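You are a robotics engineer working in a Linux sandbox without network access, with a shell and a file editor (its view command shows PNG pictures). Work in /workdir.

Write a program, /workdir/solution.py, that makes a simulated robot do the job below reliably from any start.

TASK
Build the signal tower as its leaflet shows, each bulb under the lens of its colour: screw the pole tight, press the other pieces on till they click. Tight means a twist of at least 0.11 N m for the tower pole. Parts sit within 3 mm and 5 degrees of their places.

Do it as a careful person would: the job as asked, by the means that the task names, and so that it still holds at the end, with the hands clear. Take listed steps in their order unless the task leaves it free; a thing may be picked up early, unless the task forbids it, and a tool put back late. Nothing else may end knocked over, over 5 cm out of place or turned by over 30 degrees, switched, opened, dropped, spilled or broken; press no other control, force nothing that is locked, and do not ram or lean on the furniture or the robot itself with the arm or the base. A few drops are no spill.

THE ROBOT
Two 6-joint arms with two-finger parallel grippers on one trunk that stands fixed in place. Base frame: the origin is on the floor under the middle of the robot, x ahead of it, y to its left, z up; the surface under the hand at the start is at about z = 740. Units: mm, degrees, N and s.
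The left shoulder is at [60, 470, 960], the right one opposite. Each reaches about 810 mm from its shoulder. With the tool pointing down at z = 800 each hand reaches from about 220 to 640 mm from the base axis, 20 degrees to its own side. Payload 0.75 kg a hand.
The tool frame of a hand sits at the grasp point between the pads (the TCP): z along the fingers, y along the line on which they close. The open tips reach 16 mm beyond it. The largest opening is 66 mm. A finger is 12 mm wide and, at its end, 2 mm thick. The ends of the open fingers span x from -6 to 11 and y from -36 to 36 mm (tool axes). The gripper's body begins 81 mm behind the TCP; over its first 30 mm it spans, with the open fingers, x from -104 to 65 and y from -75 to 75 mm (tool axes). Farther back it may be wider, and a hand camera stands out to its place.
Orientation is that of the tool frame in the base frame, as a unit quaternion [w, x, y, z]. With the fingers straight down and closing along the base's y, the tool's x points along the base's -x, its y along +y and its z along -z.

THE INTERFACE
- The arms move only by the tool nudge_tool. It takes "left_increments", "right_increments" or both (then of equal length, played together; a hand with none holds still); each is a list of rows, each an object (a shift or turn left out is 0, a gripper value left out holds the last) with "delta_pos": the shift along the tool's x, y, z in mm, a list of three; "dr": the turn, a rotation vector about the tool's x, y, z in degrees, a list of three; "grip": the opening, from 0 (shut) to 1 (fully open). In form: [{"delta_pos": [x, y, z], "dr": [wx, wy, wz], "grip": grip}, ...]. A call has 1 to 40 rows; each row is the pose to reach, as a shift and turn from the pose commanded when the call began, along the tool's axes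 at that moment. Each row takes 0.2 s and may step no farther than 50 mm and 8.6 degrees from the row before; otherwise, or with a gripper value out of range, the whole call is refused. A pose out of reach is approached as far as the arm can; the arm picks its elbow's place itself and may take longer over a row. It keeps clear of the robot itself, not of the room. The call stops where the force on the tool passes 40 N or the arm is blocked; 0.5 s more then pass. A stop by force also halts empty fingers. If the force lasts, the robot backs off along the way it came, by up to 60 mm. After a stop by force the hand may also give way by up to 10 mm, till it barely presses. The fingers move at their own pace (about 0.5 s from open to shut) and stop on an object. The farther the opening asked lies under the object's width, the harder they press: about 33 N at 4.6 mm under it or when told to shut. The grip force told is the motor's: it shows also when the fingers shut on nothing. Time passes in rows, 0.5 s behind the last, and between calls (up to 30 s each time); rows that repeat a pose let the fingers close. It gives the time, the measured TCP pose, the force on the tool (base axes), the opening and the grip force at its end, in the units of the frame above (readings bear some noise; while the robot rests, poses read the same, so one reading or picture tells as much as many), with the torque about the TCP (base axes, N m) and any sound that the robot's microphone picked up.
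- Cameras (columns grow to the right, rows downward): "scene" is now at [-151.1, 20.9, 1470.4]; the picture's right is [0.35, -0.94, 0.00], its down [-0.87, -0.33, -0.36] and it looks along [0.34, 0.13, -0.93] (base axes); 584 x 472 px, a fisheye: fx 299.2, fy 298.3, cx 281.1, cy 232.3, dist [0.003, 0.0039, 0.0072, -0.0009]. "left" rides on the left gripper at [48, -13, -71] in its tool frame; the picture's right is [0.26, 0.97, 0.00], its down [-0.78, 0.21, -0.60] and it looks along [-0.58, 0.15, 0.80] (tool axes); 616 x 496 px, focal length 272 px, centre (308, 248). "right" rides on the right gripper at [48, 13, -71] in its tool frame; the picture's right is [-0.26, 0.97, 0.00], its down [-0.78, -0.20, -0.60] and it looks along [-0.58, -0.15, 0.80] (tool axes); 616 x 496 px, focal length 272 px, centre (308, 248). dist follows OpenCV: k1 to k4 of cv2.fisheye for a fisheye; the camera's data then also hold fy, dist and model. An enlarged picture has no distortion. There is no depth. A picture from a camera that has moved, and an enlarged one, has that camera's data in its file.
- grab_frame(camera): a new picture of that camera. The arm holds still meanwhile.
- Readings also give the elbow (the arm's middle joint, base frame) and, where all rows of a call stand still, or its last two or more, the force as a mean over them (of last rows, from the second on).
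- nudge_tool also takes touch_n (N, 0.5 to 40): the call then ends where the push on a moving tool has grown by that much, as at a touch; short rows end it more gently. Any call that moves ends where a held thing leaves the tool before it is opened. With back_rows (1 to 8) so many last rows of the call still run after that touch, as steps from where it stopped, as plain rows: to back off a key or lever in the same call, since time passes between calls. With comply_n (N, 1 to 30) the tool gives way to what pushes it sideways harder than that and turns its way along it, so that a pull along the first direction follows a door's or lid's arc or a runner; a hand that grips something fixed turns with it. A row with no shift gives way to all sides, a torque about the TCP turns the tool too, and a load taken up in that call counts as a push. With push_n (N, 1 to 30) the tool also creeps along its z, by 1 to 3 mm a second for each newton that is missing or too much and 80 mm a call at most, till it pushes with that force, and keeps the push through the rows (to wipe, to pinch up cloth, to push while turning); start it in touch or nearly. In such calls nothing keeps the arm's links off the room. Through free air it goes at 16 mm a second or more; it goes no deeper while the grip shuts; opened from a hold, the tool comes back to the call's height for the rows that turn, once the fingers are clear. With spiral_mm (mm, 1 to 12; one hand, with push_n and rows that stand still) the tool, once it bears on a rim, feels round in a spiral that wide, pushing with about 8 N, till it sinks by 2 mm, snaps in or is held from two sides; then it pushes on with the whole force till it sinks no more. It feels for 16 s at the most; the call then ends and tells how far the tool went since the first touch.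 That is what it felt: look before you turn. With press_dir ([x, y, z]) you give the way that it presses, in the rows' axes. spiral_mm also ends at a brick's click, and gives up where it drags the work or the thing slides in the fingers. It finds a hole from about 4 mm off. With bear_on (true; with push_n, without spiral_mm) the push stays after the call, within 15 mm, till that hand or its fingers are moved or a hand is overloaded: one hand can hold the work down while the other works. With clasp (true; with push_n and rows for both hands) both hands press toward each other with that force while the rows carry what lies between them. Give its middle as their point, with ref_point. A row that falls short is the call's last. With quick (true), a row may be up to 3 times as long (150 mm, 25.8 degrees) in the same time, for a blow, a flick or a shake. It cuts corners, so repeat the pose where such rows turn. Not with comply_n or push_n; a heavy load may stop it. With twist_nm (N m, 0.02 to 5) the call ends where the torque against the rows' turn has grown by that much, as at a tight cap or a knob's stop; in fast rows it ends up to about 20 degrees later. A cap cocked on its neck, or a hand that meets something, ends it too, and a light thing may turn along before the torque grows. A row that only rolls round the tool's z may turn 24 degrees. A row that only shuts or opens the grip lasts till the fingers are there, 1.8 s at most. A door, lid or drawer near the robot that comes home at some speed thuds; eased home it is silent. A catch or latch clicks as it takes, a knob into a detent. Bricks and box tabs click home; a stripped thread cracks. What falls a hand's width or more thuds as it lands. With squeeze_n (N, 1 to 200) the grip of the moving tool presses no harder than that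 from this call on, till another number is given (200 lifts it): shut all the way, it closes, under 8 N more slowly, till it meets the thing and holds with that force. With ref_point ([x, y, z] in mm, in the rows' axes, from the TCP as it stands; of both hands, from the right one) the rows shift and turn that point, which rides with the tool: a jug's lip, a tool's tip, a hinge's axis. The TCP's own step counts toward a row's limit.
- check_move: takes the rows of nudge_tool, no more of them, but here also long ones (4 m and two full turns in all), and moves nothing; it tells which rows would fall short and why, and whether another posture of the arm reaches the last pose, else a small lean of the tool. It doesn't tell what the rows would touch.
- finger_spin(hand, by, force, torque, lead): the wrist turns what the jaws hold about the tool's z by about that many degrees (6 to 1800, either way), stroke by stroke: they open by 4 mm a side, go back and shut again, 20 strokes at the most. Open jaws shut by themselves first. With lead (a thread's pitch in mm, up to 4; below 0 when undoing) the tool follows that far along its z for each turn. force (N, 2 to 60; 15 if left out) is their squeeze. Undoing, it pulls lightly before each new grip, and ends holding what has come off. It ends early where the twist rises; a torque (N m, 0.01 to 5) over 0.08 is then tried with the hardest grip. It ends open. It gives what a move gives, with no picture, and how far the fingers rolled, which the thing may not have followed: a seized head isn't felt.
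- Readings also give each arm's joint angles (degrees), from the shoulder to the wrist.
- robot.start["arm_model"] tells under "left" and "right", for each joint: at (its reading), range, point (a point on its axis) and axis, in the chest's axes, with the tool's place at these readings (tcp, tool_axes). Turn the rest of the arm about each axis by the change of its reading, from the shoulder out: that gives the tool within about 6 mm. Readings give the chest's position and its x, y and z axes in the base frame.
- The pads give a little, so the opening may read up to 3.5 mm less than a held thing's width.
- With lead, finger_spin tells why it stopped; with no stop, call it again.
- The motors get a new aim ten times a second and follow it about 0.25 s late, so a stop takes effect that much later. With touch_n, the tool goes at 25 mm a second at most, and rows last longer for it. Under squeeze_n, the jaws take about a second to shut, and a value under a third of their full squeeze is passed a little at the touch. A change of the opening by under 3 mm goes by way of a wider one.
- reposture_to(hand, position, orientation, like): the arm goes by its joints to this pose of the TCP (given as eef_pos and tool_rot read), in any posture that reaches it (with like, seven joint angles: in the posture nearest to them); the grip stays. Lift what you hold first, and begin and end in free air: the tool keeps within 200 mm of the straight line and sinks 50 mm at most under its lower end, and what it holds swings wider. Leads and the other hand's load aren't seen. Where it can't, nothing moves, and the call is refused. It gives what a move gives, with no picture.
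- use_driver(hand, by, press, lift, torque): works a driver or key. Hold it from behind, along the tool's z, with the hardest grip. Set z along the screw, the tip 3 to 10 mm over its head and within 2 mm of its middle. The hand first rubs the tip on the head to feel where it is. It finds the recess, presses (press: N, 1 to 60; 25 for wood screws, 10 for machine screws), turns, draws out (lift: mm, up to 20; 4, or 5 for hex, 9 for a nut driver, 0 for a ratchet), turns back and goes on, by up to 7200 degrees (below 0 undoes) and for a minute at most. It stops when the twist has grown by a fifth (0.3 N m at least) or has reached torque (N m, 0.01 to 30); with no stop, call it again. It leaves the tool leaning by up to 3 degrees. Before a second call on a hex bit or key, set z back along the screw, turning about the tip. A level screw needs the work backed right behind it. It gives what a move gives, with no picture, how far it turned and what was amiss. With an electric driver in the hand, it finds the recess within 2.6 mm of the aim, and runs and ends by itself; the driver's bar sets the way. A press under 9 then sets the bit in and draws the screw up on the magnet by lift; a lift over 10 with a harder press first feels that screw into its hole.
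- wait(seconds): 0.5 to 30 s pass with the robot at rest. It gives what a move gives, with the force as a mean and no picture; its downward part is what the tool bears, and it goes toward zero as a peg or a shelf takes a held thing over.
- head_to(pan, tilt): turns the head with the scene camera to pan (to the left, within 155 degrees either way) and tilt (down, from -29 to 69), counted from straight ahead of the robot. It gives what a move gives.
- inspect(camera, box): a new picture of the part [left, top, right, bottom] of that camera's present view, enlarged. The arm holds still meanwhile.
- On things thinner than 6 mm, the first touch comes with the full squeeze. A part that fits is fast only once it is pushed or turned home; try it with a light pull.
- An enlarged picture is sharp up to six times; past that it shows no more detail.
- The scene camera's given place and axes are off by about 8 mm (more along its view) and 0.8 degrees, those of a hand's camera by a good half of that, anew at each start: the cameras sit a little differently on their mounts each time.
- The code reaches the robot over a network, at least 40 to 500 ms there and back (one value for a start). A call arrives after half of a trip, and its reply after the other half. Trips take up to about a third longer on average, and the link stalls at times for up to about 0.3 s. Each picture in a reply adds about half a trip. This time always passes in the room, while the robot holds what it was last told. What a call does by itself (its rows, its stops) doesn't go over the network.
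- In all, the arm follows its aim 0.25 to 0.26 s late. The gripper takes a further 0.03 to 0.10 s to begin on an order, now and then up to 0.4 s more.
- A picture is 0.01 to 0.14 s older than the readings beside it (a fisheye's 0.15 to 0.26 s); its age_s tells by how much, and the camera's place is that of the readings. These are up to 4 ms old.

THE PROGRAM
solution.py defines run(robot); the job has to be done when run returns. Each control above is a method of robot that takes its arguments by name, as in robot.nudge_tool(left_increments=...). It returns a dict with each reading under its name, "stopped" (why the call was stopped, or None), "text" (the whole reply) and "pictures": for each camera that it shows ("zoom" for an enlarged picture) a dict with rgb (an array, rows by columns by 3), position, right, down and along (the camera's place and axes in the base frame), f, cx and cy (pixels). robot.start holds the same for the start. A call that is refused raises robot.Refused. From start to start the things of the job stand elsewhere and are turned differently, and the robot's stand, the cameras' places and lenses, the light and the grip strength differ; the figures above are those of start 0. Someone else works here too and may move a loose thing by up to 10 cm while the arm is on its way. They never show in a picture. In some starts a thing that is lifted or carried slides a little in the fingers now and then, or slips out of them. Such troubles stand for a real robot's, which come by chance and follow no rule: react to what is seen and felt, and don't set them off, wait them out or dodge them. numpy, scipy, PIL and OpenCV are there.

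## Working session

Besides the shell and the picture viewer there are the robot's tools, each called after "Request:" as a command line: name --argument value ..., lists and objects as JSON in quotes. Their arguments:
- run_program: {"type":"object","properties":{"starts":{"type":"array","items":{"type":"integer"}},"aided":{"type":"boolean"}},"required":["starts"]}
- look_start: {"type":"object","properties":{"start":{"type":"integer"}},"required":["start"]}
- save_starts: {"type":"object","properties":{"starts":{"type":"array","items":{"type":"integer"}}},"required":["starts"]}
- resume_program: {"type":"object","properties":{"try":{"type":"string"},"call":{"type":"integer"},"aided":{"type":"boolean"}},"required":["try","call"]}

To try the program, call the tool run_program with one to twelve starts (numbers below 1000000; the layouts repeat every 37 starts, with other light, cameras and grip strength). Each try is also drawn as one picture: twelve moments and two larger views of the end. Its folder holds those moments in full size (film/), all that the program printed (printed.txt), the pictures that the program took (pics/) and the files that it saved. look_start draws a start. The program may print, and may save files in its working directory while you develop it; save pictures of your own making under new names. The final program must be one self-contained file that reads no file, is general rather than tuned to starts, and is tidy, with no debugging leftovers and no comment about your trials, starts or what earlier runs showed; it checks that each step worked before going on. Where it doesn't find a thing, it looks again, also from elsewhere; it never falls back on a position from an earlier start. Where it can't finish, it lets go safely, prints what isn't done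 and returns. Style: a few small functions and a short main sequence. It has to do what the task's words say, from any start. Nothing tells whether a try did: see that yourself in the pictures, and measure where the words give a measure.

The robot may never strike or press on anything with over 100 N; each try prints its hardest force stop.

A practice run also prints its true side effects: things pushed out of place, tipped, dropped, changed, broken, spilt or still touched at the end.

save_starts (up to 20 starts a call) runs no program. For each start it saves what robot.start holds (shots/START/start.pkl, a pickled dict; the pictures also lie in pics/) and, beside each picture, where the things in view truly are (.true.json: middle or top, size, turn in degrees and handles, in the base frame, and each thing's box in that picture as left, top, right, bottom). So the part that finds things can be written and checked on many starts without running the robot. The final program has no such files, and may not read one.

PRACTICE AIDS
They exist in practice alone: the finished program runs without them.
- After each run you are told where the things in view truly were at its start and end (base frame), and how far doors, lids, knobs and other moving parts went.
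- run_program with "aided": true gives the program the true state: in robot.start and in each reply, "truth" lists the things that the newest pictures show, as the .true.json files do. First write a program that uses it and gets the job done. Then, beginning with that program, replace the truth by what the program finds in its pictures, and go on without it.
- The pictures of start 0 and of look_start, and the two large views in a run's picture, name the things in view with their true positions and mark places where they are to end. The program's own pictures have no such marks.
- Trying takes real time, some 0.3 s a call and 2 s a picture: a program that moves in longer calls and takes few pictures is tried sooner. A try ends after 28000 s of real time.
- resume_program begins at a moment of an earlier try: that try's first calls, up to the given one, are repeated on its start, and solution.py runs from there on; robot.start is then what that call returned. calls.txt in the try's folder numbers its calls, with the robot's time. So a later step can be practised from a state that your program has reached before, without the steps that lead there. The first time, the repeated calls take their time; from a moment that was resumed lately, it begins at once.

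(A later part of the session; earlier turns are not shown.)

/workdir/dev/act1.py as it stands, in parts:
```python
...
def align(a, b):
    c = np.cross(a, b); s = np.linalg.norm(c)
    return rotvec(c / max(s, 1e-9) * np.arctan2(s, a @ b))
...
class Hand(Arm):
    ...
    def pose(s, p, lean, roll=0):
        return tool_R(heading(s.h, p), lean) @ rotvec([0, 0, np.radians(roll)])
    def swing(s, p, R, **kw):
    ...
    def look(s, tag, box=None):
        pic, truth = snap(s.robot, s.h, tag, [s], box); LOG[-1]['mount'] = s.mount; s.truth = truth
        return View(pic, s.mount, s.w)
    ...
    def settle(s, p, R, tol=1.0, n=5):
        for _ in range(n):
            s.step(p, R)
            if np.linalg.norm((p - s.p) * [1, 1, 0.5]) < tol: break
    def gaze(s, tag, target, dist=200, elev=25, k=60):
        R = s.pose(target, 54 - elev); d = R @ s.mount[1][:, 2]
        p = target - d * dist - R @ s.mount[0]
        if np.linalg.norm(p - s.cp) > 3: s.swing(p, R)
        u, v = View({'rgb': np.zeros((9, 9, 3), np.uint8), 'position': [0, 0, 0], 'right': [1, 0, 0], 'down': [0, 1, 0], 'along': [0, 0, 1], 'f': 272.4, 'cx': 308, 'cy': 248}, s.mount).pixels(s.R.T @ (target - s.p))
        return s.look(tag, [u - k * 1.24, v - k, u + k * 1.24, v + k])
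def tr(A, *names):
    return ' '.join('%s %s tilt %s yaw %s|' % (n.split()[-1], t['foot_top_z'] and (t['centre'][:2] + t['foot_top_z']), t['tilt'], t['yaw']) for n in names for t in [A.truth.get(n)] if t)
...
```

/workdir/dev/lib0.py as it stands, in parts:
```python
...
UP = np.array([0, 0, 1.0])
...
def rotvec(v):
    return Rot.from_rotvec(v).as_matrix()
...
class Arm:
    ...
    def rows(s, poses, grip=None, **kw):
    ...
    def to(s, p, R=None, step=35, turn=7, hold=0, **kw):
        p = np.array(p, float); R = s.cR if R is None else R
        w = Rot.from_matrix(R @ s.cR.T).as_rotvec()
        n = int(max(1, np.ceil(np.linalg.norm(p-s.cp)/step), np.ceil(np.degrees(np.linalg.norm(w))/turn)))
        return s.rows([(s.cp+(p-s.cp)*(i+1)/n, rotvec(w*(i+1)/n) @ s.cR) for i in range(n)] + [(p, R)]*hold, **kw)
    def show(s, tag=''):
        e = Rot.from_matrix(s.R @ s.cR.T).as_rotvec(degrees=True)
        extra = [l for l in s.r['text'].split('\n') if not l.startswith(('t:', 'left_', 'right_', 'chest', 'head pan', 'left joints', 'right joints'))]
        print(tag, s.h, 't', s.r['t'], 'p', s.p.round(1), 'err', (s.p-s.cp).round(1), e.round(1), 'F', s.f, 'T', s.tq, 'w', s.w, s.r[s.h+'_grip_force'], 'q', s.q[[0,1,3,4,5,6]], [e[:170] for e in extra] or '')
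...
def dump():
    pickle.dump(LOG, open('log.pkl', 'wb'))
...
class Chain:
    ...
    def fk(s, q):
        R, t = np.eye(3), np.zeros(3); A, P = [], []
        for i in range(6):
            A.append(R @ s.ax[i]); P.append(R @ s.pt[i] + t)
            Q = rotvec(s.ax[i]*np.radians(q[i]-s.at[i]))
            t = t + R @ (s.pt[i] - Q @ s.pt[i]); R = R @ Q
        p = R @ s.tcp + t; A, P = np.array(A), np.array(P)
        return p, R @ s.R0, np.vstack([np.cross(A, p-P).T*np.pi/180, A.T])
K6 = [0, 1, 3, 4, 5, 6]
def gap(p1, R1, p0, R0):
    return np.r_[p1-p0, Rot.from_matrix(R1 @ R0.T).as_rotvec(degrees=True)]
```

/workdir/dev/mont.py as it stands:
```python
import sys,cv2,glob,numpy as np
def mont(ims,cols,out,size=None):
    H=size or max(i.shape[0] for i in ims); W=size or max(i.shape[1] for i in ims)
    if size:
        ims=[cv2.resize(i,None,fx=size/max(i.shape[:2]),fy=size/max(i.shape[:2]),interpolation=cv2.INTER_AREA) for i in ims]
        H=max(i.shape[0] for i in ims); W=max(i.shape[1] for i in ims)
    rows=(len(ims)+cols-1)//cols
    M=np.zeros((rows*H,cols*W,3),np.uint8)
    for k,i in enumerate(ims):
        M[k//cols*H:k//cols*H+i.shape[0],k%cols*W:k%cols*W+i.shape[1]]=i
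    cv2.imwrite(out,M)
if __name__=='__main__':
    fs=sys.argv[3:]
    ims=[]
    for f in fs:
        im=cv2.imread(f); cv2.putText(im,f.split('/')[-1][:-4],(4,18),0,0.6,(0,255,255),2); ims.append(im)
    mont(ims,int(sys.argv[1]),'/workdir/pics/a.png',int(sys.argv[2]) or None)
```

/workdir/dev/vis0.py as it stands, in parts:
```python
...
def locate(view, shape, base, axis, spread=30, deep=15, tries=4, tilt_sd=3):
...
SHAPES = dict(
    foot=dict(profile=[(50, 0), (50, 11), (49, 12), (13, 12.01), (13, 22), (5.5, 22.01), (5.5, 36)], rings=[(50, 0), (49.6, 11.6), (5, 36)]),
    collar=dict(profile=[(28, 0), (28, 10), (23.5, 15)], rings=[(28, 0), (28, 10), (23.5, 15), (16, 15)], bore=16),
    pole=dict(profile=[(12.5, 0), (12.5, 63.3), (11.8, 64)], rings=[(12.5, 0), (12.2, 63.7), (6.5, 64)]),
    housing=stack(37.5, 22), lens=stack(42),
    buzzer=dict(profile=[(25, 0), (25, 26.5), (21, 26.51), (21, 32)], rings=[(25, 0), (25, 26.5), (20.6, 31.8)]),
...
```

Request:
run_program --starts '[0]' --aided true

```text
start 0: the program ran to its end; ended at 237 s after 74 calls; force stops 0; side effects: none; picture: runs/011_start0/film.png
truly, at the start (base frame, mm): foot collar middle [464.0, -174.0, 747.0], turned -175.0 degrees; tower pole middle [478.0, -255.0, 772.0], turned 47.0 degrees; terminal housing middle [476.0, 74.0, 765.0], turned -47.0 degrees; green bulb middle [308.0, -198.0, 754.0], turned -117.0 degrees; green lens middle [299.0, 83.0, 767.0], turned -170.0 degrees; amber bulb middle [359.0, 260.0, 754.0], turned -138.0 degrees; amber lens middle [279.0, -32.0, 767.0], turned 15.0 degrees; red bulb middle [381.0, 139.0, 754.0], turned -112.0 degrees; red lens middle [289.0, -313.0, 767.0], turned 15.0 degrees; tower buzzer middle [433.0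, -333.0, 756.0], turned 148.0 degrees; top cover middle [296.0, 224.0, 748.0], turned -97.0 degrees; tower foot middle [430.0, -75.0, 758.0], turned -90.0 degrees; clamp plate middle [680.0, 355.0, 744.0], turned 0.0 degrees; signal tower leaflet middle [690.0, -135.0, 873.0], turned -91.0 degrees
truly, at the end (base frame, mm): foot collar middle [428.0, -79.0, 761.0], turned -171.0 degrees; tower pole middle [432.0, -79.0, 800.0], turned 90.0 degrees; terminal housing middle [476.0, 74.0, 765.0], turned -47.0 degrees; green bulb middle [308.0, -198.0, 754.0], turned -117.0 degrees; green lens middle [299.0, 83.0, 767.0], turned -170.0 degrees; amber bulb middle [359.0, 260.0, 754.0], turned -138.0 degrees; amber lens middle [279.0, -32.0, 767.0], turned 15.0 degrees; red bulb middle [381.0, 139.0, 754.0], turned -112.0 degrees; red lens middle [289.0, -313.0, 767.0], turned 15.0 degrees; tower buzzer middle [433.0, -333.0, 756.0], turned 148.0 degrees; top cover middle [296.0, 224.0, 748.0], turned -97.0 degrees; tower foot middle [432.0, -79.0, 758.0], turned -96.0 degrees; signal tower leaflet middle [690.0, -135.0, 873.0], turned -91.0 degrees
.0, 740.0, 776.0] tilt 0 yaw -90.0|
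tower pole hover 1 sc 0.71 0.81 sd [0.44 0.46 0.69 1.62 1.85] E [-2.2 -3.8  0. ] base [428.7 -80.9 746.2] off [-1.5  0.3 18.4] tilt [ 0.1 -0.5  0. ] pole [427.0, -75.0, 796.0, 860.0] tilt 1 yaw 66.0| foot [430.0, -75.0, 740.0, 776.0] tilt 0 yaw -90.0|
tower pole hover 2 sc 0.72 0.8 sd [0.46 0.46 0.64 1.61 1.8 ] E [-2.2 -4.1  0. ] base [429.3 -81.2 745.7] off [0.1 0.7 1.9] tilt [-0.2 -0.2  0. ] pole [429.0, -74.0, 780.0, 844.0] tilt 1 yaw 66.0| foot [430.0, -75.0, 740.0, 776.0] tilt 0 yaw -90.0|
pole over pole [429.0, -74.0, 780.0, 844.0] tilt 1 yaw 66.0| foot [430.0, -75.0, 740.0, 776.0] tilt 0 yaw -90.0|
spiral right t 83.5 p [433.2 -78.4 824.1] err [0. 0. 0.] [0. 0. 0.] F [-0.1 -0.4  0.2] T [ 0.12 -0.13  0.02] w 23.4 33.3 q [44.9 45.3 65.3  4.2 68.2 -3.8] ['the right tool went since the first touch: [-1.1, -4.5, -5.5]', 'stopped in row 4 (right hand): it sank and bears again, or is held from two sides; the commanded pose is now the measured one']
pole spiral pole [430.0, -75.0, 771.0, 835.0] tilt 0 yaw 61.0| foot [430.0, -75.0, 740.0, 776.0] tilt 0 yaw -90.0|
unload right t 83.5 p [433.2 -78.4 824.1] err [0. 0. 0.] [0. 0. 0.] F [-0.1 -0.4  0.2] T [ 0.12 -0.13  0.02] w 23.4 33.3 q [44.9 45.3 65.3  4.2 68.2 -3.8] ['the right tool went since the first touch: [-1.1, -4.5, -5.5]', 'stopped in row 4 (right hand): it sank and bears again, or is held from two sides; the commanded pose is now the measured one']
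spin right t 124.2 p [430.2 -82.6 825.3] err [0. 0. 0.] [0. 0. 0.] F [ -8.3 -10.    0.1] T [ 0.28 -0.22 -0.01] w 24.3 12.5 q [ 45.   44.4  66.6   3.9  68.  165.3] ['fingers rolled: 341.0', 'strokes: 6', 'stopped: the arm has no room for the strokes']
pole spin pole [431.0, -76.0, 769.0, 833.0] tilt 0 yaw 78.0| foot [431.0, -76.0, 740.0, 776.0] tilt 0 yaw -91.0|
spin right t 155.8 p [430.5 -84.  824.8] err [0. 0. 0.] [0. 0. 0.] F [ 7.2  6.3 -0.4] T [-0.24  0.34  0.08] w 24.1 12.7 q [ 44.7  44.5  66.6   4.3  68.2 138.7] ['fingers rolled: 36.0', 'strokes: 3', 'stopped: the arm has no room for the strokes']
pole spin pole [431.0, -76.0, 769.0, 833.0] tilt 0 yaw 44.0| foot [431.0, -76.0, 740.0, 776.0] tilt 0 yaw -92.0|
spin right t 236.3 p [433.2 -79.  799.3] err [0. 0. 0.] [0. 0. 0.] F [-2.4 -1.1 -1.4] T [ 0.18 -0.25  0.01] w 65.9 0.0 q [ 44.8  46.8  67.5   4.6  63.6 158.5] ['fingers rolled: 316.0', 'strokes: 5']
pole spin pole [432.0, -79.0, 768.0, 832.0] tilt 0 yaw 90.0| foot [432.0, -79.0, 740.0, 776.0] tilt 0 yaw -96.0|
```

```bash
cd /workdir; cut -c1-420 runs/011_start0/printed.txt | head -24; python3 dev/mont.py 4 480 $(ls runs/011_start0/pics/*zoom.png)
```

```text
left mount 0.95 [ 52.  -12.8 -72.8]
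right mount 1.0 [ 41.4  16.  -72.4]
{'stopped': None, 'text': 'every row is in reach', 'every row is in reach': '', 'truth': [{'name': 'foot collar', 'centre': [464.0, -174.0, 747.0], 'size': [56.0, 56.0, 15.0], 'yaw': -175.0, 'tilt': 0, 'foot_top_z': [740.0, 755.0]}, {'name': 'tower pole', 'centre': [478.0, -255.0, 772.0], 'size': [25.0, 25.0, 64.0], 'yaw': 47.0, 'tilt': 0, 'foot_top_z': [740.0, 804.0]}, {'name': 'terminal housing', 'centre': [476.0, 
{'stopped': None, 'text': 'right hand would fall short: row 1 (row 1: joint 2 at its end (1 is at the shoulder); short by 388.0 mm and 0.0 degrees; no clear posture reaches the last pose from here)', 'right hand would fall short': 'row 1 (row 1: joint 2 at its end (1 is at the shoulder); short by 388.0 mm and 0.0 degrees; no clear posture reaches the last pose from here)', 'truth': [{'name': 'foot collar', 'centre': 
foot [428.42246815 -81.99825105 744.4513688 ]
foot collar 0 score 0.72 E [-0.6  0.9  0. ] base [ 456.8 -177.4  743.4] pad off [ 1.  -0.1 28.6]
foot collar 1 score 0.6 E [-1.   0.7  0. ] base [ 460.3 -179.   742.8] pad off [-0.1 -1.1  9.3]
foot collar 2 score 0.57 E [-1.6 -1.5  0. ] base [ 462.7 -180.2  743.2] pad off [ 0.   0.6 -0.8]
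shut right t 23.1 p [ 466.8 -178.   761.9] err [-0.1  1.9  3.8] [ 0.2 -0.   0.2] F [-10.9  -6.6   2.4] T [ 0.17 -0.27 -0.01] w 55.1 33.3 q [34.8 45.3 78.7  2.6 57.  -2.7] 
lifted right t 24.1 p [ 462.4 -180.8  800.4] err [ -4.5  -0.9 -17.7] [-1.   1.8  0.5] F [-0.4 -0.1 -6. ] T [ 0.24 -0.21 -0.01] w 55.1 32.8 q [34.7 41.7 77.2  2.6 64.4 -2.7] 
held 0.54 [-0.7 -0.3 -0.7] [-0.2 -0.2 -0. ] collar [461.0, -179.0, 777.0, 796.0] tilt 2 yaw -175.0|
foot collar hover 0 sc 0.58 0.79 sd [0.26 0.35 0.48 1.16 0.8 ] E [-1.8 -3.6  0. ] base [428.4 -81.1 745. ] off [ 2.3  1.1 52. ] tilt [ 0.3 -2.8  0. ] collar [431.0, -73.0, 803.0, 820.0] tilt 1 yaw -165.0| foot [430.0, -75.0, 740.0, 776.0] tilt 0 yaw -90.0|
foot collar hover 1 sc 0.59 0.75 sd [0.16 0.18 0.32 0.47 0.58] E [-2.6 -3.6  0. ] base [428.9 -80.9 745.5] off [-4.1 -2.7 24.7] tilt [-1.1  0.3  0. ] collar [426.0, -78.0, 775.0, 793.0] tilt 2 yaw -164.0| foot [430.0, -75.0, 740.0, 776.0] tilt 0 yaw -90.0|
foot collar hover 2 sc 0.65 0.79 sd [0.15 0.17 0.24 0.41 0.42] E [-2.5 -3.8  0. ] base [429.3 -81.1 745.6] off [-1.2  0.1 12.8] tilt [-0.6  0.4  0. ] collar [429.0, -75.0, 764.0, 781.0] tilt 2 yaw -164.0| foot [430.0, -75.0, 740.0, 776.0] tilt 0 yaw -90.0|
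collar over collar [430.0, -74.0, 764.0, 781.0] tilt 2 yaw -164.0| foot [430.0, -75.0, 740.0, 776.0] tilt 0 yaw -90.0|
spiral right t 44.5 p [433.4 -76.2 776.9] err [0. 0. 0.] [0. 0. 0.] F [-9.6 -8.9 -0.6] T [ 0.25 -0.22 -0.03] w 55.0 32.1 q [45.  52.6 60.9  4.4 68.7 -4.1] ['the right tool went since the first touch: [-0.2, -0.3, -0.9]', 'stopped in row 4 (right hand): it sank and bears again, or is held from two sides; the commanded pose is now the measured one']
collar spiral collar [431.0, -73.0, 754.0, 770.0] tilt 0 yaw -165.0| foot [430.0, -75.0, 740.0, 776.0] tilt 0 yaw -90.0|
push right t 47.2 p [435.9 -73.9 773.5] err [0. 0. 0.] [0. 0. 0.] F [-14.6 -18.8  29.5] T [-0.3   0.76  0.15] w 55.0 32.6 q [45.  53.  60.7  4.4 67.7 -4.3] 
collar push collar [432.0, -72.0, 754.0, 769.0] tilt 0 yaw -165.0| foot [430.0, -75.0, 740.0, 776.0] tilt 0 yaw -90.0|
unload right t 49.5 p [431.2 -76.6 774.6] err [0. 0. 0.] [0. 0. 0.] F [ 0.4 -0.3 -3.5] T [ 0.24 -0.28 -0.01] w 55.0 32.3 q [45.2 52.9 60.6  4.4 69.3 -3.9] 
open right t 50.7 p [430.5 -75.9 775.1] err [-0.7  0.7  0.5] [ 0.1 -0.1 -0.1] F [ 1.9  1.3 -3.6] T [ 0.02 -0.16  0.01] w 65.9 0.1 q [45.3 52.9 60.5  4.4 69.4 -3.7] 
collar done collar [427.0, -75.0, 754.0, 769.0] tilt 0 yaw -165.0| foot [430.0, -75.0, 740.0, 776.0] tilt 0 yaw -90.0|
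tower pole 0 score 0.54 E [-1.2 -0.6  0. ] base [ 473.9 -257.   737.8] pad off [ 0.6 -0.6 29.9]
tower pole 1 score 0.58 E [-2.5 -2.2  0. ] base [ 476.9 -259.   740.5] pad off [ 0.2 -0.7  6.8]
```

View /workdir/pics/a.png

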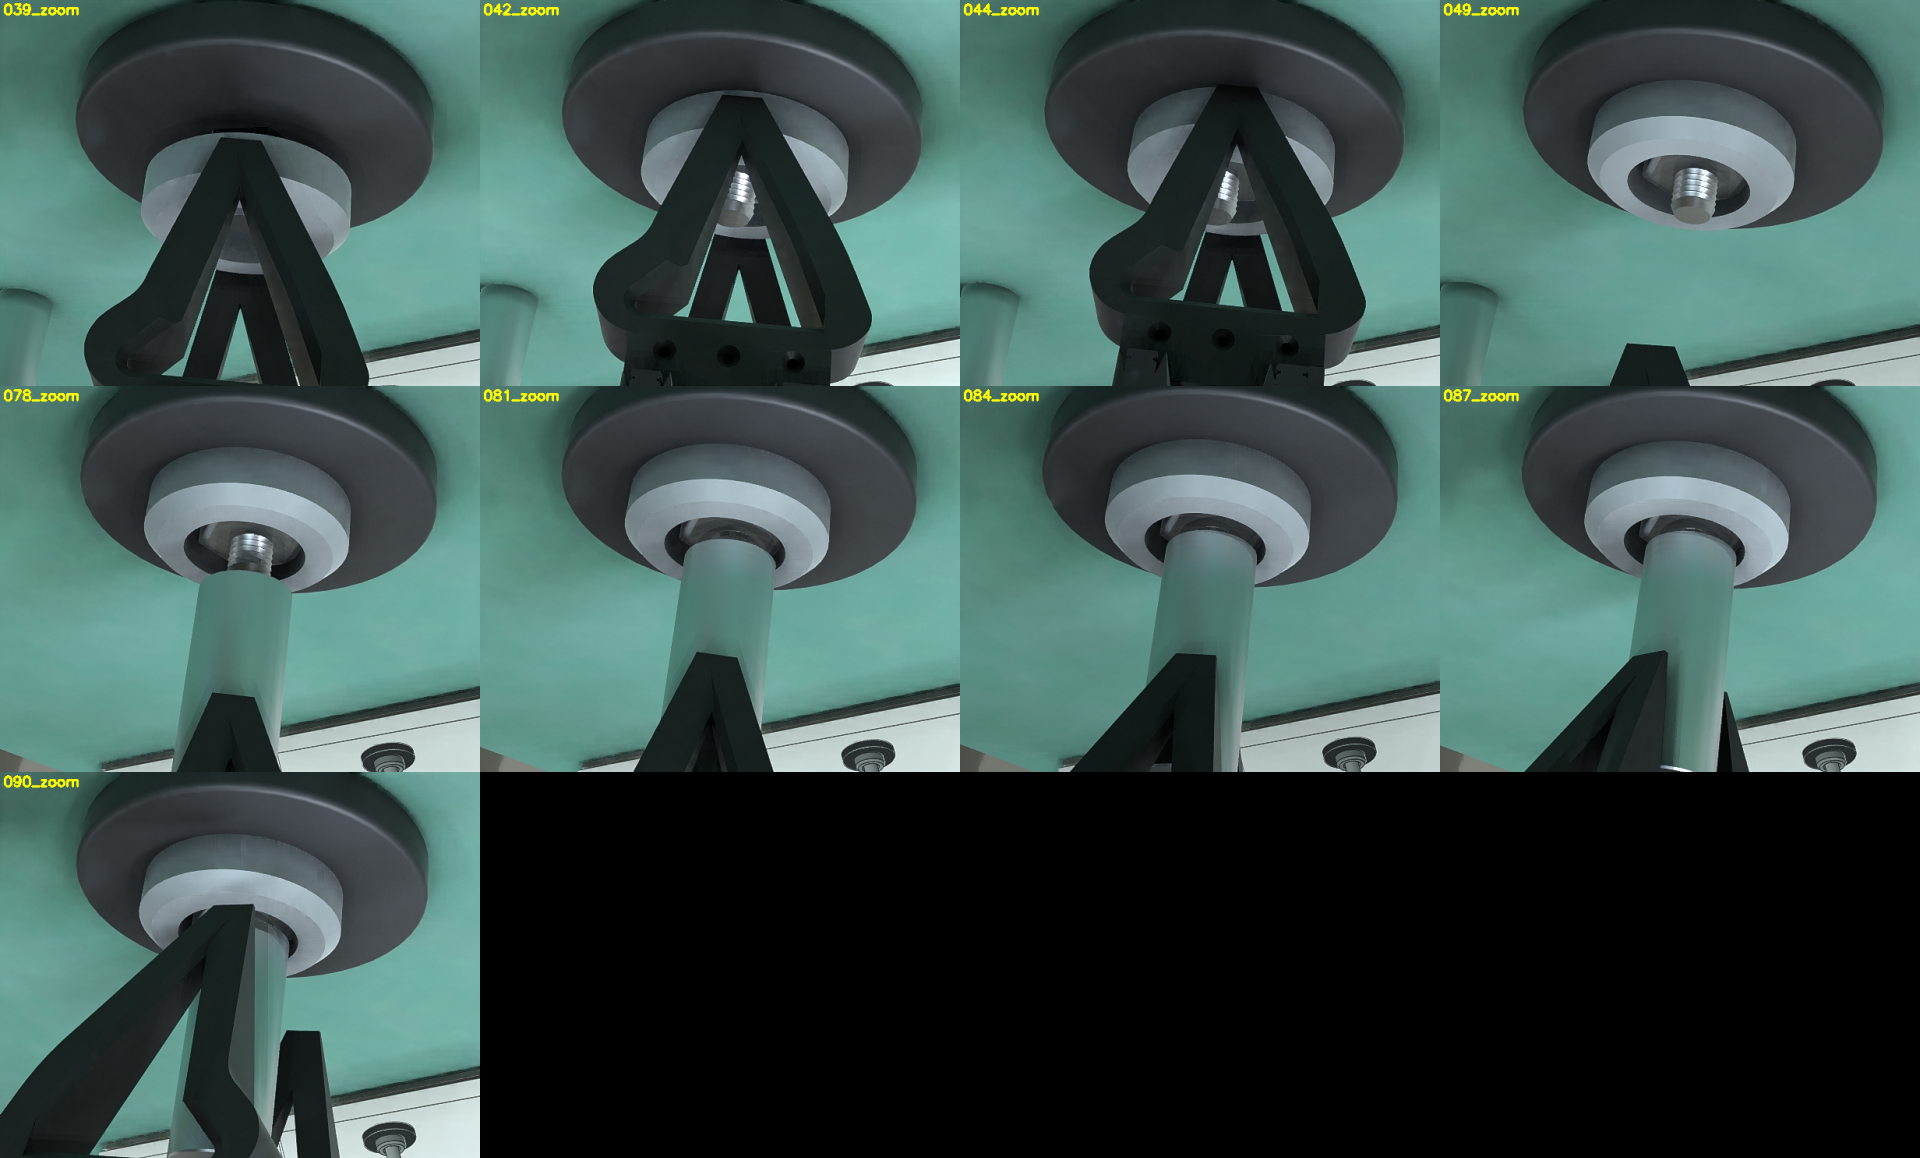

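```bash
cd /workdir; ls pics; ls runs/003_start0/pics runs/004_start0/pics runs/005_start0/pics | grep png | tr '\n' ' '; grep -c . runs/011_start0/printed.txt; python3 - <<'E'
import pickle
L=pickle.load(open('runs/011_start0/log.pkl','rb'))
for e in L:
    if e['tag']=='move' and ('push_n' in e['kw']): print(e['text']); print()
E
```

```text
a.png
b.png
m0.png
m1.png
m2.png
000_left.png 000_right.png 000_scene.png 003_scene.png 000_left.png 000_right.png 000_scene.png 003_scene.png 004_zoom.png 005_zoom.png 006_zoom.png 007_zoom.png 008_zoom.png 009_zoom.png 010_zoom.png 011_zoom.png 000_left.png 000_right.png 000_scene.png 005_right.png 007_right.png 009_right.png 011_right.png 012_zoom.png 056_left.png 057_zoom.png 41
t: 44.5
left_eef_pos: [324.6, 29.3, 850.7]
left_tool_rot: [0.185, 0.456, 0.865, -0.095]
left_wrist_force: [-1.9, 5.5, -1.8]
left_mean force: [-4.03, 6.96, 2.08]
left_torque: [-0.23, -0.14, -0.03]
left_width: 66.2
left_grip_force: 0.1
left_joint angles: [59.8, 26.1, 0.0, 98.3, -3.7, 31.7, 6.8]
left_elbow: [150.4, 310.4, 1206.0]
right_eef_pos: [433.4, -76.2, 776.9]
right_tool_rot: [-0.029, -0.402, 0.915, 0.027]
right_wrist_force: [-9.6, -8.9, -0.6]
right_mean force: [-6.34, -7.1, 11.03]
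right_torque: [0.25, -0.22, -0.03]
right_width: 55.0
right_grip_force: 32.1
right_joint angles: [45.0, 52.6, 0.0, 60.9, 4.4, 68.7, -4.1]
right_elbow: [252.5, -274.5, 1093.2]
right joints allow a turn about the tool's z of: [180.0, -170.0]
the right tool went since the first touch: [-0.2, -0.3, -0.9]
chest position: [-0.1, -0.2, 960.1]
chest axes: [[1.0, 0.0, 0.0], [0.0, 1.0, 0.0], [0.0, 0.0, 1.0]]
head pan, tilt: [0.0, 55.1]
stopped in row 4 (right hand): it sank and bears again, or is held from two sides; the commanded pose is now the measured one

t: 47.2
left_eef_pos: [324.7, 29.0, 851.0]
left_tool_rot: [0.185, 0.456, 0.865, -0.095]
left_wrist_force: [-2.4, 4.7, -0.4]
left_mean force: [-2.42, 3.89, -0.72]
left_torque: [-0.2, -0.18, -0.03]
left_width: 66.2
left_grip_force: 0.1
left_joint angles: [59.8, 26.2, 0.0, 98.2, -3.7, 31.7, 6.8]
left_elbow: [154.0, 308.8, 1203.8]
right_eef_pos: [435.9, -73.9, 773.5]
right_tool_rot: [-0.022, -0.403, 0.914, 0.029]
right_wrist_force: [-14.6, -18.8, 29.5]
right_mean force: [-11.09, -13.39, 19.42]
right_torque: [-0.3, 0.76, 0.15]
right_width: 55.0
right_grip_force: 32.6
right_joint angles: [45.0, 53.0, 0.0, 60.7, 4.4, 67.7, -4.3]
right_elbow: [250.8, -274.5, 1094.1]
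right joints allow a turn about the tool's z of: [180.0, -170.0]
chest position: [-0.5, -0.1, 960.1]
chest axes: [[1.0, 0.0, 0.0007], [0.0, 1.0, 0.0003], [-0.0007, -0.0003, 1.0]]
head pan, tilt: [0.0, 55.1]

t: 83.5
left_eef_pos: [323.8, 31.2, 851.8]
left_tool_rot: [0.178, 0.458, 0.866, -0.089]
left_wrist_force: [-3.6, 5.3, -0.5]
left_mean force: [1.72, -2.22, -4.13]
left_torque: [-0.22, -0.17, -0.03]
left_width: 66.2
left_grip_force: 0.0
left_joint angles: [59.8, 26.1, 0.0, 97.9, -3.7, 33.1, 6.7]
left_elbow: [152.7, 308.7, 1202.1]
right_eef_pos: [433.2, -78.4, 824.1]
right_tool_rot: [-0.001, -0.4, 0.916, 0.036]
right_wrist_force: [-0.1, -0.4, 0.2]
right_mean force: [7.03, 7.35, 8.99]
right_torque: [0.12, -0.13, 0.02]
right_width: 23.4
right_grip_force: 33.3
right_joint angles: [44.9, 45.3, 0.0, 65.3, 4.2, 68.2, -3.8]
right_elbow: [242.7, -288.4, 1128.4]
right joints allow a turn about the tool's z of: [180.0, -170.0]
the right tool went since the first touch: [-1.1, -4.5, -5.5]
chest position: [-0.2, -0.2, 960.0]
chest axes: [[1.0, 0.0, 0.0001], [0.0, 1.0, 0.0], [-0.0001, 0.0, 1.0]]
head pan, tilt: [0.0, 55.1]
stopped in row 4 (right hand): it sank and bears again, or is held from two sides; the commanded pose is now the measured one
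```

```bash
cd /workdir; python3 dev/mont.py 3 584 runs/004_start0/pics/00{4,5,6,7,8,9}_zoom.png
```

```text
(no output)
```

View /workdir/pics/a.png

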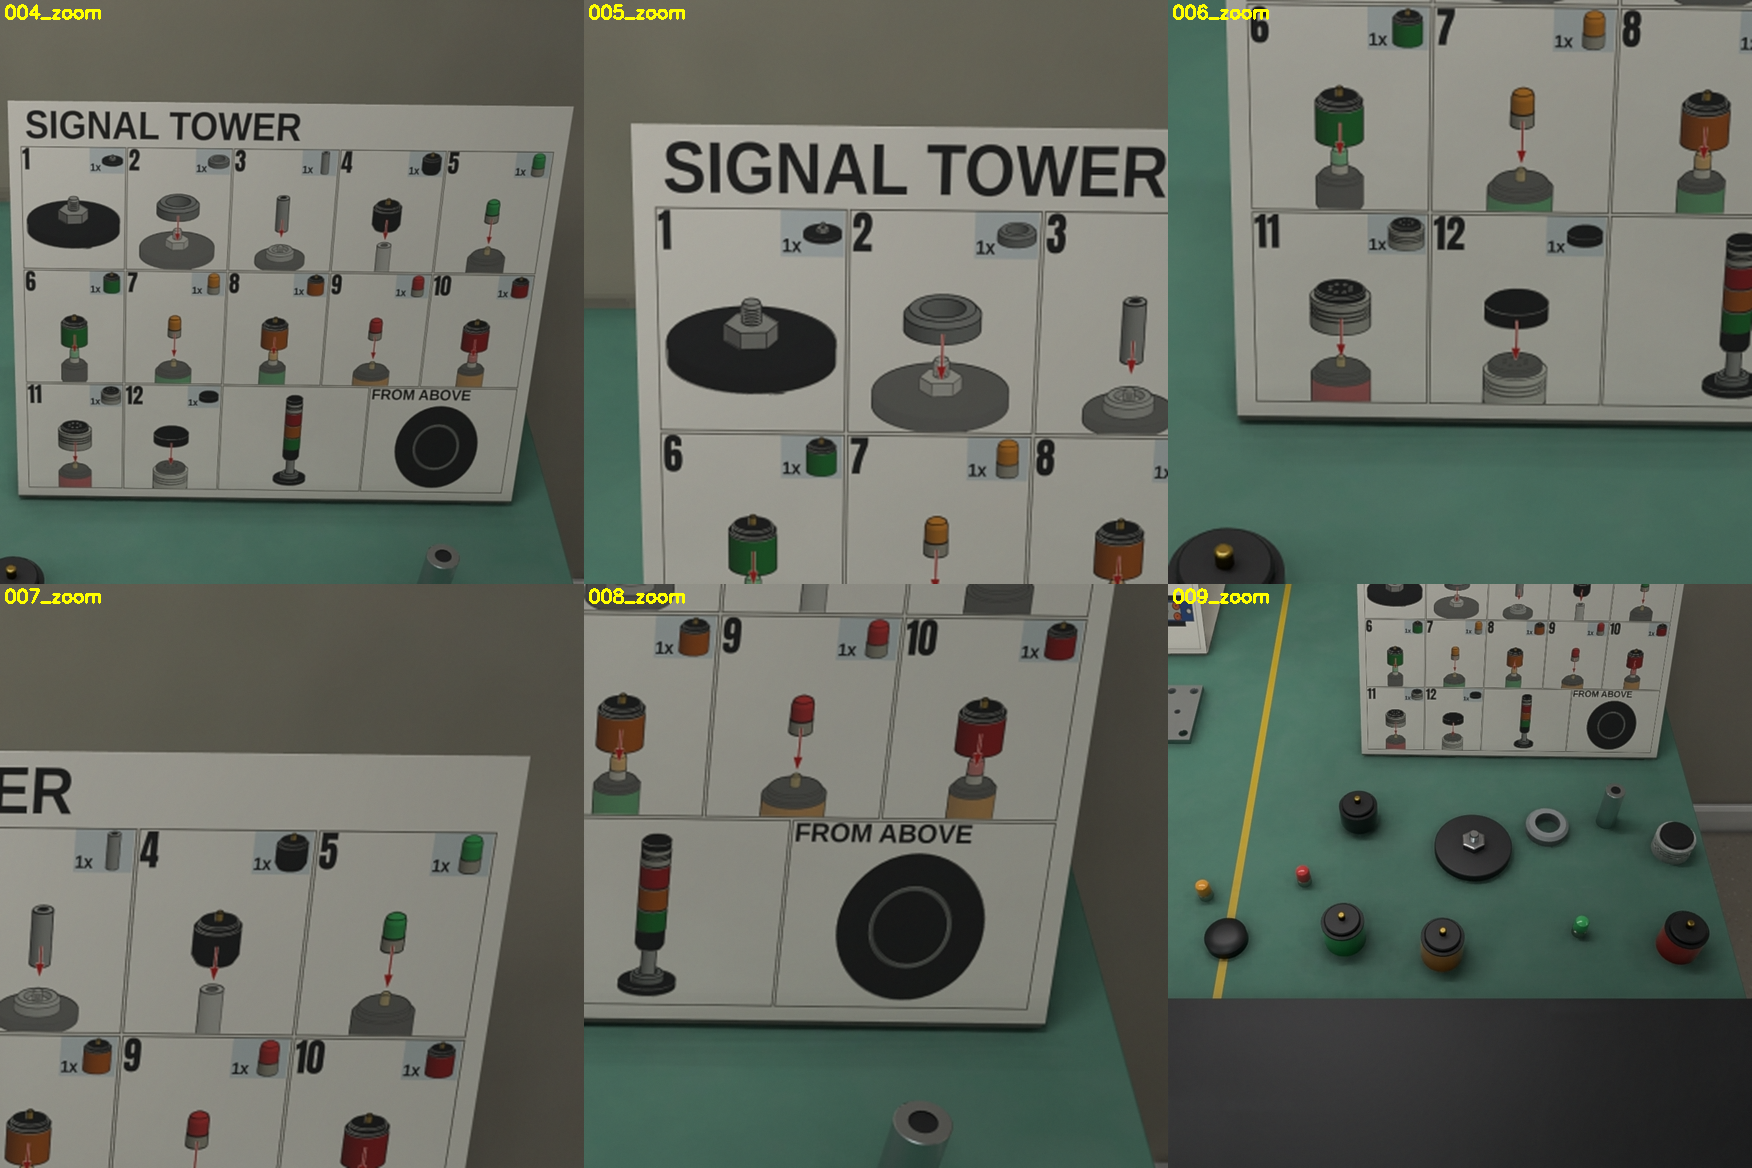

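```bash
cd /workdir; cat > /tmp/s.py <<'E'
import sys; exec(open('dev/lib0.py').read())
class Rb: start=pickle.load(open('shots/0/start.pkl','rb'))
L=pickle.load(open('runs/011_start0/log.pkl','rb'))
X=[];Y=[]
valid=True
for e in L:
    if e['tag']!='move' or e['h']!='right': continue
    if 'push_n' in e['kw']: valid='now the measured' in e['text']; continue
    if not valid: continue
    J=Chain(Rb,'right').fk(e['q'][K6])[2]
    d=np.linalg.solve(J,gap(e['cp'],e['cR'],e['p'],e['R']))
    tau=-(J[:3].T@e['f']*180/np.pi/1000+J[3:].T@e['tq'])
    X.append(d);Y.append(tau); print(d.round(2),tau.round(2))
X=np.array(X);Y=np.array(Y)
for j in range(6):
    a,b=np.polyfit(X[:,j],Y[:,j],1); print(j,round(a,3),round(b,3),np.std(Y[:,j]-a*X[:,j]-b).round(3),X[:,j].std().round(2))
E
python3 /tmp/s.py
```

```text
[-0.26 -0.96  0.44 -0.12 -0.49 -0.29] [-0.47 -0.03  3.13 -0.2   1.83  0.03]
[ 0.1   0.54 -0.57  0.2   0.2  -0.24] [-0.54 -2.06 -4.46 -0.16 -3.   -0.03]
[-0.07  0.38  0.54  0.15 -0.61 -0.07] [ 0.53  2.36  1.67  0.18  0.23 -0.02]
[-0.07 -2.07 -0.19  0.12 -0.05 -0.19] [ 0.26 -2.98 -1.57  0.19  0.23 -0.  ]
[-0.32 -1.84  0.3  -0.   -0.26 -0.07] [-0.18  0.73  4.24 -0.12  2.97 -0.03]
[-0.09  0.7   0.37 -0.04 -0.45  0.06] [-0.49  2.    1.75 -0.17  0.35 -0.04]
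[-0.01  0.28  0.9  -0.28 -0.91  0.41] [-0.51  2.22  1.61 -0.11  0.16  0.02]
[-0.25  0.85  0.09  0.04 -0.09 -0.24] [-0.35  2.35  1.6  -0.05  0.16  0.02]
[-0.23  0.88 -0.7  -0.09  0.56  0.24] [-0.31 -0.54 -3.79 -0.03 -2.39  0.02]
[-0.13  0.41  0.02 -0.15 -0.3   0.37] [-0.48 -0.86 -3.97 -0.13 -2.44  0.  ]
[-0.14  0.34  0.19 -0.15 -0.39  0.11] [-0.49 -1.01 -3.76 -0.09 -2.23  0.  ]
[-0.14 -2.36  0.61 -0.21 -0.36  0.42] [-0.07 -2.72 -1.33 -0.05  0.3   0.01]
[-0.02 -2.49  0.43 -0.35 -0.14  0.33] [-0.41 -2.4  -1.13 -0.2   0.39  0.01]
[ 0.    0.3  -0.14  0.04  0.03 -0.19] [ 0.01 -2.09 -4.79  0.06 -3.27 -0.01]
[-0.1   0.47  0.67  0.19 -0.61 -0.48] [ 0.27  2.63  1.78 -0.01  0.19 -0.05]
[-0.17  0.82 -0.6   0.06 -0.16 -0.03] [ 0.14 -1.65 -4.4   0.26 -3.08 -0.01]
[-0.29  0.37  0.03  0.26 -0.93 -0.07] [-0.78 -1.41 -4.19 -0.03 -3.25  0.08]
0 0.5 -0.164 0.344 0.11
1 0.744 -0.173 1.718 1.18
2 4.621 -1.686 2.158 0.45
3 0.38 -0.032 0.116 0.17
4 -1.371 -1.157 1.8 0.37
5 0.031 -0.001 0.028 0.26
```

```bash
cd /workdir; tail -16 runs/011_start0/calls.txt | tr '\n' ';'; python3 - <<'E'
import pickle,numpy as np
L=pickle.load(open('runs/011_start0/log.pkl','rb'))
M={e['cam']:e['mount'] for e in L if 'mount' in e}
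open('dev/m0.py','w').write('MOUNT0 = {'+', '.join(f"'{h}': (np.array({m[0].round(3).tolist()}), np.array({m[1].round(6).tolist()}))" for h,m in M.items())+'}\n')
E
cat > dev/e7.py <<'E'
def run(robot):
    L, R = Hand(robot, 'left'), Hand(robot, 'right')
    for A in (L, R): A.mount = MOUNT0[A.h]
    try:
        site = np.array([430, -75, 740.])
        p = np.array([300, 150, 900]); L.swing(p, L.pose(p, 20))
        side = lambda tag, z, *names: (L.gaze(tag, site + UP * z, 330, 30, 45), print(tag, tr(L, *names, 'tower foot')))
        side('start', 35, 'tower pole')
        R.to(R.cp, grip=0.65, hold=1); R.show('open')
        b, a = R.R.T @ (np.array([429.3, -81.2, 745.7 + 31]) - R.p), R.R.T @ UP
        b, a, sc, sd = locate(R.look('pole'), SHAPES['pole'], b, a, 6, 6); print('pole', sc, b, a)
        top = R.p + R.R @ (b + a * 52); Rg = R.R @ align(np.array([0, 0, -1.]), a)
        R.settle(top, Rg); R.show('centred')
        def roll(by, step=24, **kw):
            n = int(np.ceil(abs(by) / step))
            return R.rows([(R.cp, R.cR @ rotvec([0, 0, np.radians(by * (i + 1) / n)])) for i in range(n)], **kw)
        for k in range(7):
            roll(-150 - R.q[6]); R.show('back')
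            R.to(R.cp, grip=0, hold=4, squeeze_n=15); R.show('shut')
            r = roll(300, 15, twist_nm=0.15); R.show('turned')
            R.to(R.cp, grip=0.65, hold=1); side('turned', 35, 'tower pole')
            if r['stopped']: break
    finally:
        dump()
E
cat dev/lib0.py dev/vis0.py dev/act1.py dev/m0.py dev/e7.py > solution.py
```

```text
59 72.2 s nudge_tool;60 72.3 s grab_frame;61 73.8 s nudge_tool;62 74.7 s nudge_tool;63 75.5 s nudge_tool;64 75.6 s grab_frame;65 77.0 s nudge_tool;66 77.1 s inspect;67 83.5 s nudge_tool;68 83.7 s inspect;69 124.2 s finger_spin;70 124.4 s inspect;71 155.8 s finger_spin;72 156.1 s inspect;73 236.3 s finger_spin;74 236.4 s inspect;
```

Request:
resume_program --try "011_start0" --call 68 --aided true

```text
start 0: the program ran to its end; ended at 167 s after 40 calls; force stops 0; side effects: none; picture: runs/012_start0/film.png
truly, at the start (base frame, mm): foot collar middle [464.0, -174.0, 747.0], turned -175.0 degrees; tower pole middle [478.0, -255.0, 772.0], turned 47.0 degrees; terminal housing middle [476.0, 74.0, 765.0], turned -47.0 degrees; green bulb middle [308.0, -198.0, 754.0], turned -117.0 degrees; green lens middle [299.0, 83.0, 767.0], turned -170.0 degrees; amber bulb middle [359.0, 260.0, 754.0], turned -138.0 degrees; amber lens middle [279.0, -32.0, 767.0], turned 15.0 degrees; red bulb middle [381.0, 139.0, 754.0], turned -112.0 degrees; red lens middle [289.0, -313.0, 767.0], turned 15.0 degrees; tower buzzer middle [433.0, -333.0, 756.0], turned 148.0 degrees; top cover middle [296.0, 224.0, 748.0], turned -97.0 degrees; tower foot middle [430.0, -75.0, 758.0], turned -90.0 degrees; clamp plate middle [680.0, 355.0, 744.0], turned 0.0 degrees; signal tower leaflet middle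 [690.0, -135.0, 873.0], turned -91.0 degrees
truly, at the end (base frame, mm): foot collar middle [435.0, -61.0, 761.0], turned 131.0 degrees; tower pole middle [434.0, -64.0, 796.0], turned -19.0 degrees; terminal housing middle [476.0, 74.0, 765.0], turned -47.0 degrees; green bulb middle [308.0, -198.0, 754.0], turned -117.0 degrees; green lens middle [299.0, 83.0, 767.0], turned -170.0 degrees; amber bulb middle [359.0, 260.0, 754.0], turned -138.0 degrees; amber lens middle [279.0, -32.0, 767.0], turned 15.0 degrees; red bulb middle [381.0, 139.0, 754.0], turned -112.0 degrees; red lens middle [289.0, -313.0, 767.0], turned 15.0 degrees; tower buzzer middle [433.0, -333.0, 756.0], turned 148.0 degrees; top cover middle [296.0, 224.0, 748.0], turned -97.0 degrees; tower foot middle [434.0, -64.0, 758.0], turned -154.0 degrees; signal tower leaflet middle [690.0, -135.0, 873.0], turned -91.0 degrees
69.3 -149.2] 
shut right t 124.8 p [435.3 -82.7 824.1] err [ 1.3 -2.5 -3.4] [-0.4  0.1 -0.2] F [-1.3 -4.2  0.6] T [ 0.15 -0.18  0.05] w 24.2 12.5 q [  45.6   45.6   64.5    0.8   69.4 -149.6] 
turned right t 129.4 p [432.5 -81.3 824.3] err [-1.5 -1.1 -3.2] [-0.5  0.4  0.8] F [-6.8 -6.2 -0.7] T [ 0.12 -0.01  0.06] w 24.2 17.1 q [ 45.9  45.6  64.5   1.   69.7 149.6] 
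turned pole [433.0, -74.0, 767.0, 831.0] tilt 0 yaw -118.0| foot [433.0, -74.0, 740.0, 776.0] tilt 0 yaw -128.0|
back right t 134.1 p [433.8 -81.  823.8] err [-0.2 -0.8 -3.7] [-0.3  0.  -0.7] F [ 1.3 -0.4 -1. ] T [ 0.1   0.03 -0.01] w 42.9 0.0 q [  45.9   45.6   64.6    0.8   69.2 -149. ] 
shut right t 136.9 p [433.  -80.4 824.2] err [-1.  -0.2 -3.3] [-0.2  0.3 -0. ] F [-7.  -5.8 -0.5] T [ 0.39 -0.25  0.  ] w 23.8 12.8 q [  45.9   45.6   64.5    1.    69.3 -149.6] 
turned right t 141.6 p [432.8 -80.9 824.1] err [-1.2 -0.7 -3.4] [-0.3  0.3  0.6] F [-8.7 -8.6 -0.8] T [ 0.35  0.09 -0.01] w 24.4 17.4 q [ 45.8  45.6  64.5   1.1  69.4 149.6] 
turned pole [433.0, -75.0, 766.0, 830.0] tilt 0 yaw -57.0| foot [433.0, -75.0, 740.0, 776.0] tilt 0 yaw -129.0|
back right t 146.3 p [434.6 -80.5 825.1] err [ 0.6 -0.3 -2.4] [-0.1  0.  -0.6] F [-5.8 -5.7 -2.4] T [ 0.17 -0.23  0.05] w 43.3 0.0 q [  45.8   45.6   64.4    1.    69.3 -149.2] 
shut right t 149.0 p [434.5 -80.8 825.3] err [ 0.5 -0.6 -2.2] [-0.1  0.2 -0. ] F [-0.4 -1.2  0.1] T [-0.07 -0.1   0.03] w 24.2 12.5 q [  45.7   45.6   64.3    1.1   69.5 -149.9] 
turned right t 153.6 p [434.6 -81.9 824.4] err [ 0.6 -1.7 -3.1] [-0.4  0.1  1.1] F [ 4.1  3.5 -0.1] T [0.03 0.17 0.2 ] w 24.1 17.2 q [ 45.8  45.6  64.5   0.8  69.4 149. ] 
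turned pole [434.0, -78.0, 764.0, 828.0] tilt 0 yaw 2.0| foot [434.0, -78.0, 740.0, 776.0] tilt 0 yaw -133.0|
back right t 158.4 p [434.  -80.8 824.7] err [ 0.  -0.6 -2.8] [-0.2  0.  -0.4] F [7.6 8.2 0.4] T [-0.24  0.15  0.01] w 43.2 0.2 q [  45.8   45.6   64.5    0.9   69.3 -149.4] 
shut right t 161.0 p [435.5 -83.4 824.2] err [ 1.5 -3.2 -3.3] [-0.4  0.1 -0.2] F [-1.9 -3.8 -0.4] T [ 0.12 -0.22  0.04] w 24.0 12.6 q [  45.6   45.6   64.6    0.7   69.3 -149.8] 
turned right t 165.2 p [432.1 -83.5 826.2] err [0. 0. 0.] [0. 0. 0.] F [-7.  -5.9 -1.7] T [ 0.22 -0.28 -0.01] w 0.0 25.5 q [ 45.8  45.3  64.7   1.   70.2 -10.7] ['stopped in row 10 (right hand): the held thing left the tool; the commanded pose is now the measured one']
turned pole [434.0, -64.0, 764.0, 828.0] tilt 0 yaw -19.0| foot [434.0, -64.0, 740.0, 776.0] tilt 0 yaw -154.0|
```

```bash
cd /workdir; cut -c1-220 runs/012_start0/printed.txt | head -18; python3 dev/mont.py 4 480 $(ls runs/012_start0/pics/*zoom.png | tail -8)
```

```text
start pole [431.0, -75.0, 772.0, 836.0] tilt 0 yaw 60.0| foot [430.0, -75.0, 740.0, 776.0] tilt 0 yaw -90.0|
open right t 90.0 p [433.3 -78.  824.1] err [0.2 0.2 0.7] [0. 0. 0.] F [1.3 1.5 1.6] T [-0.04  0.05  0.02] w 42.3 0.1 q [44.9 45.9 64.2  4.4 69.3 -3.9] 
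pole 0.4076282648365522 [ 2.67663598 -4.16505745 51.23122822] [-0.01078871  0.05106042 -0.99863729]
centred right t 95.0 p [433.4 -80.4 823.4] err [-0.6 -0.2 -4.1] [-0.3  0.3  0.1] F [ 7.9  9.3 -0.9] T [-0.13  0.23 -0.03] w 42.3 0.0 q [45.9 45.8 64.3  1.1 69.5 -1.8] 
back right t 97.0 p [433.7 -80.8 823.6] err [-0.3 -0.6 -3.9] [-0.4  0.4 -0.5] F [ 5.1  5.  -0.4] T [-0.22  0.2   0.  ] w 42.3 0.1 q [  45.8   45.8   64.3    1.    69.5 -149.4] 
shut right t 99.7 p [433.9 -80.2 823.7] err [-0.1 -0.  -3.8] [-0.1  0.2  0.2] F [7.6 8.6 0.4] T [-0.19  0.22  0.02] w 24.0 12.6 q [  45.8   45.8   64.4    1.    69.3 -150. ] 
turned right t 105.2 p [436.4 -81.7 823.9] err [ 2.4 -1.5 -3.6] [-0.2 -0.2  0.4] F [0.9 0.8 0.7] T [ 0.25 -0.18  0.06] w 23.2 14.6 q [ 45.6  45.7  64.5   0.8  69.  149.6] 
turned pole [439.0, -81.0, 770.0, 834.0] tilt 0 yaw 121.0| foot [439.0, -81.0, 740.0, 776.0] tilt 0 yaw -101.0|
back right t 110.0 p [434.  -81.5 824.7] err [ 0.  -1.3 -2.8] [-0.3  0.2 -0.5] F [-0.5 -1.2 -1.4] T [-0.08  0.06 -0.02] w 43.3 0.1 q [  45.8   45.6   64.4    0.8   69.5 -149.3] 
shut right t 112.7 p [437.1 -86.  824.3] err [ 3.1 -5.8 -3.2] [-0.8  0.1 -0.4] F [9.1 4.2 2.2] T [-0.25  0.37  0.01] w 24.1 12.2 q [  45.3   45.6   64.5    0.5   69.7 -149.8] 
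turned right t 117.4 p [434.4 -83.4 824.5] err [ 0.4 -3.2 -3. ] [-0.5  0.4  0.4] F [-4.9 -6.7 -0.6] T [0.15 0.09 0.02] w 24.1 15.9 q [ 45.6  45.6  64.4   0.9  69.8 149.5] 
turned pole [436.0, -77.0, 768.0, 832.0] tilt 0 yaw 178.0| foot [436.0, -77.0, 740.0, 776.0] tilt 0 yaw -104.0|
back right t 122.1 p [433.3 -80.8 824.2] err [-0.7 -0.6 -3.3] [-0.2  0.3 -0.5] F [-6.2 -4.7 -2.2] T [ 0.19 -0.22  0.05] w 43.1 0.0 q [  45.8   45.6   64.5    1.    69.3 -149.2] 
shut right t 124.8 p [435.3 -82.7 824.1] err [ 1.3 -2.5 -3.4] [-0.4  0.1 -0.2] F [-1.3 -4.2  0.6] T [ 0.15 -0.18  0.05] w 24.2 12.5 q [  45.6   45.6   64.5    0.8   69.4 -149.6] 
turned right t 129.4 p [432.5 -81.3 824.3] err [-1.5 -1.1 -3.2] [-0.5  0.4  0.8] F [-6.8 -6.2 -0.7] T [ 0.12 -0.01  0.06] w 24.2 17.1 q [ 45.9  45.6  64.5   1.   69.7 149.6] 
turned pole [433.0, -74.0, 767.0, 831.0] tilt 0 yaw -118.0| foot [433.0, -74.0, 740.0, 776.0] tilt 0 yaw -128.0|
back right t 134.1 p [433.8 -81.  823.8] err [-0.2 -0.8 -3.7] [-0.3  0.  -0.7] F [ 1.3 -0.4 -1. ] T [ 0.1   0.03 -0.01] w 42.9 0.0 q [  45.9   45.6   64.6    0.8   69.2 -149. ] 
shut right t 136.9 p [433.  -80.4 824.2] err [-1.  -0.2 -3.3] [-0.2  0.3 -0. ] F [-7.  -5.8 -0.5] T [ 0.39 -0.25  0.  ] w 23.8 12.8 q [  45.9   45.6   64.5    1.    69.3 -149.6] 
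```

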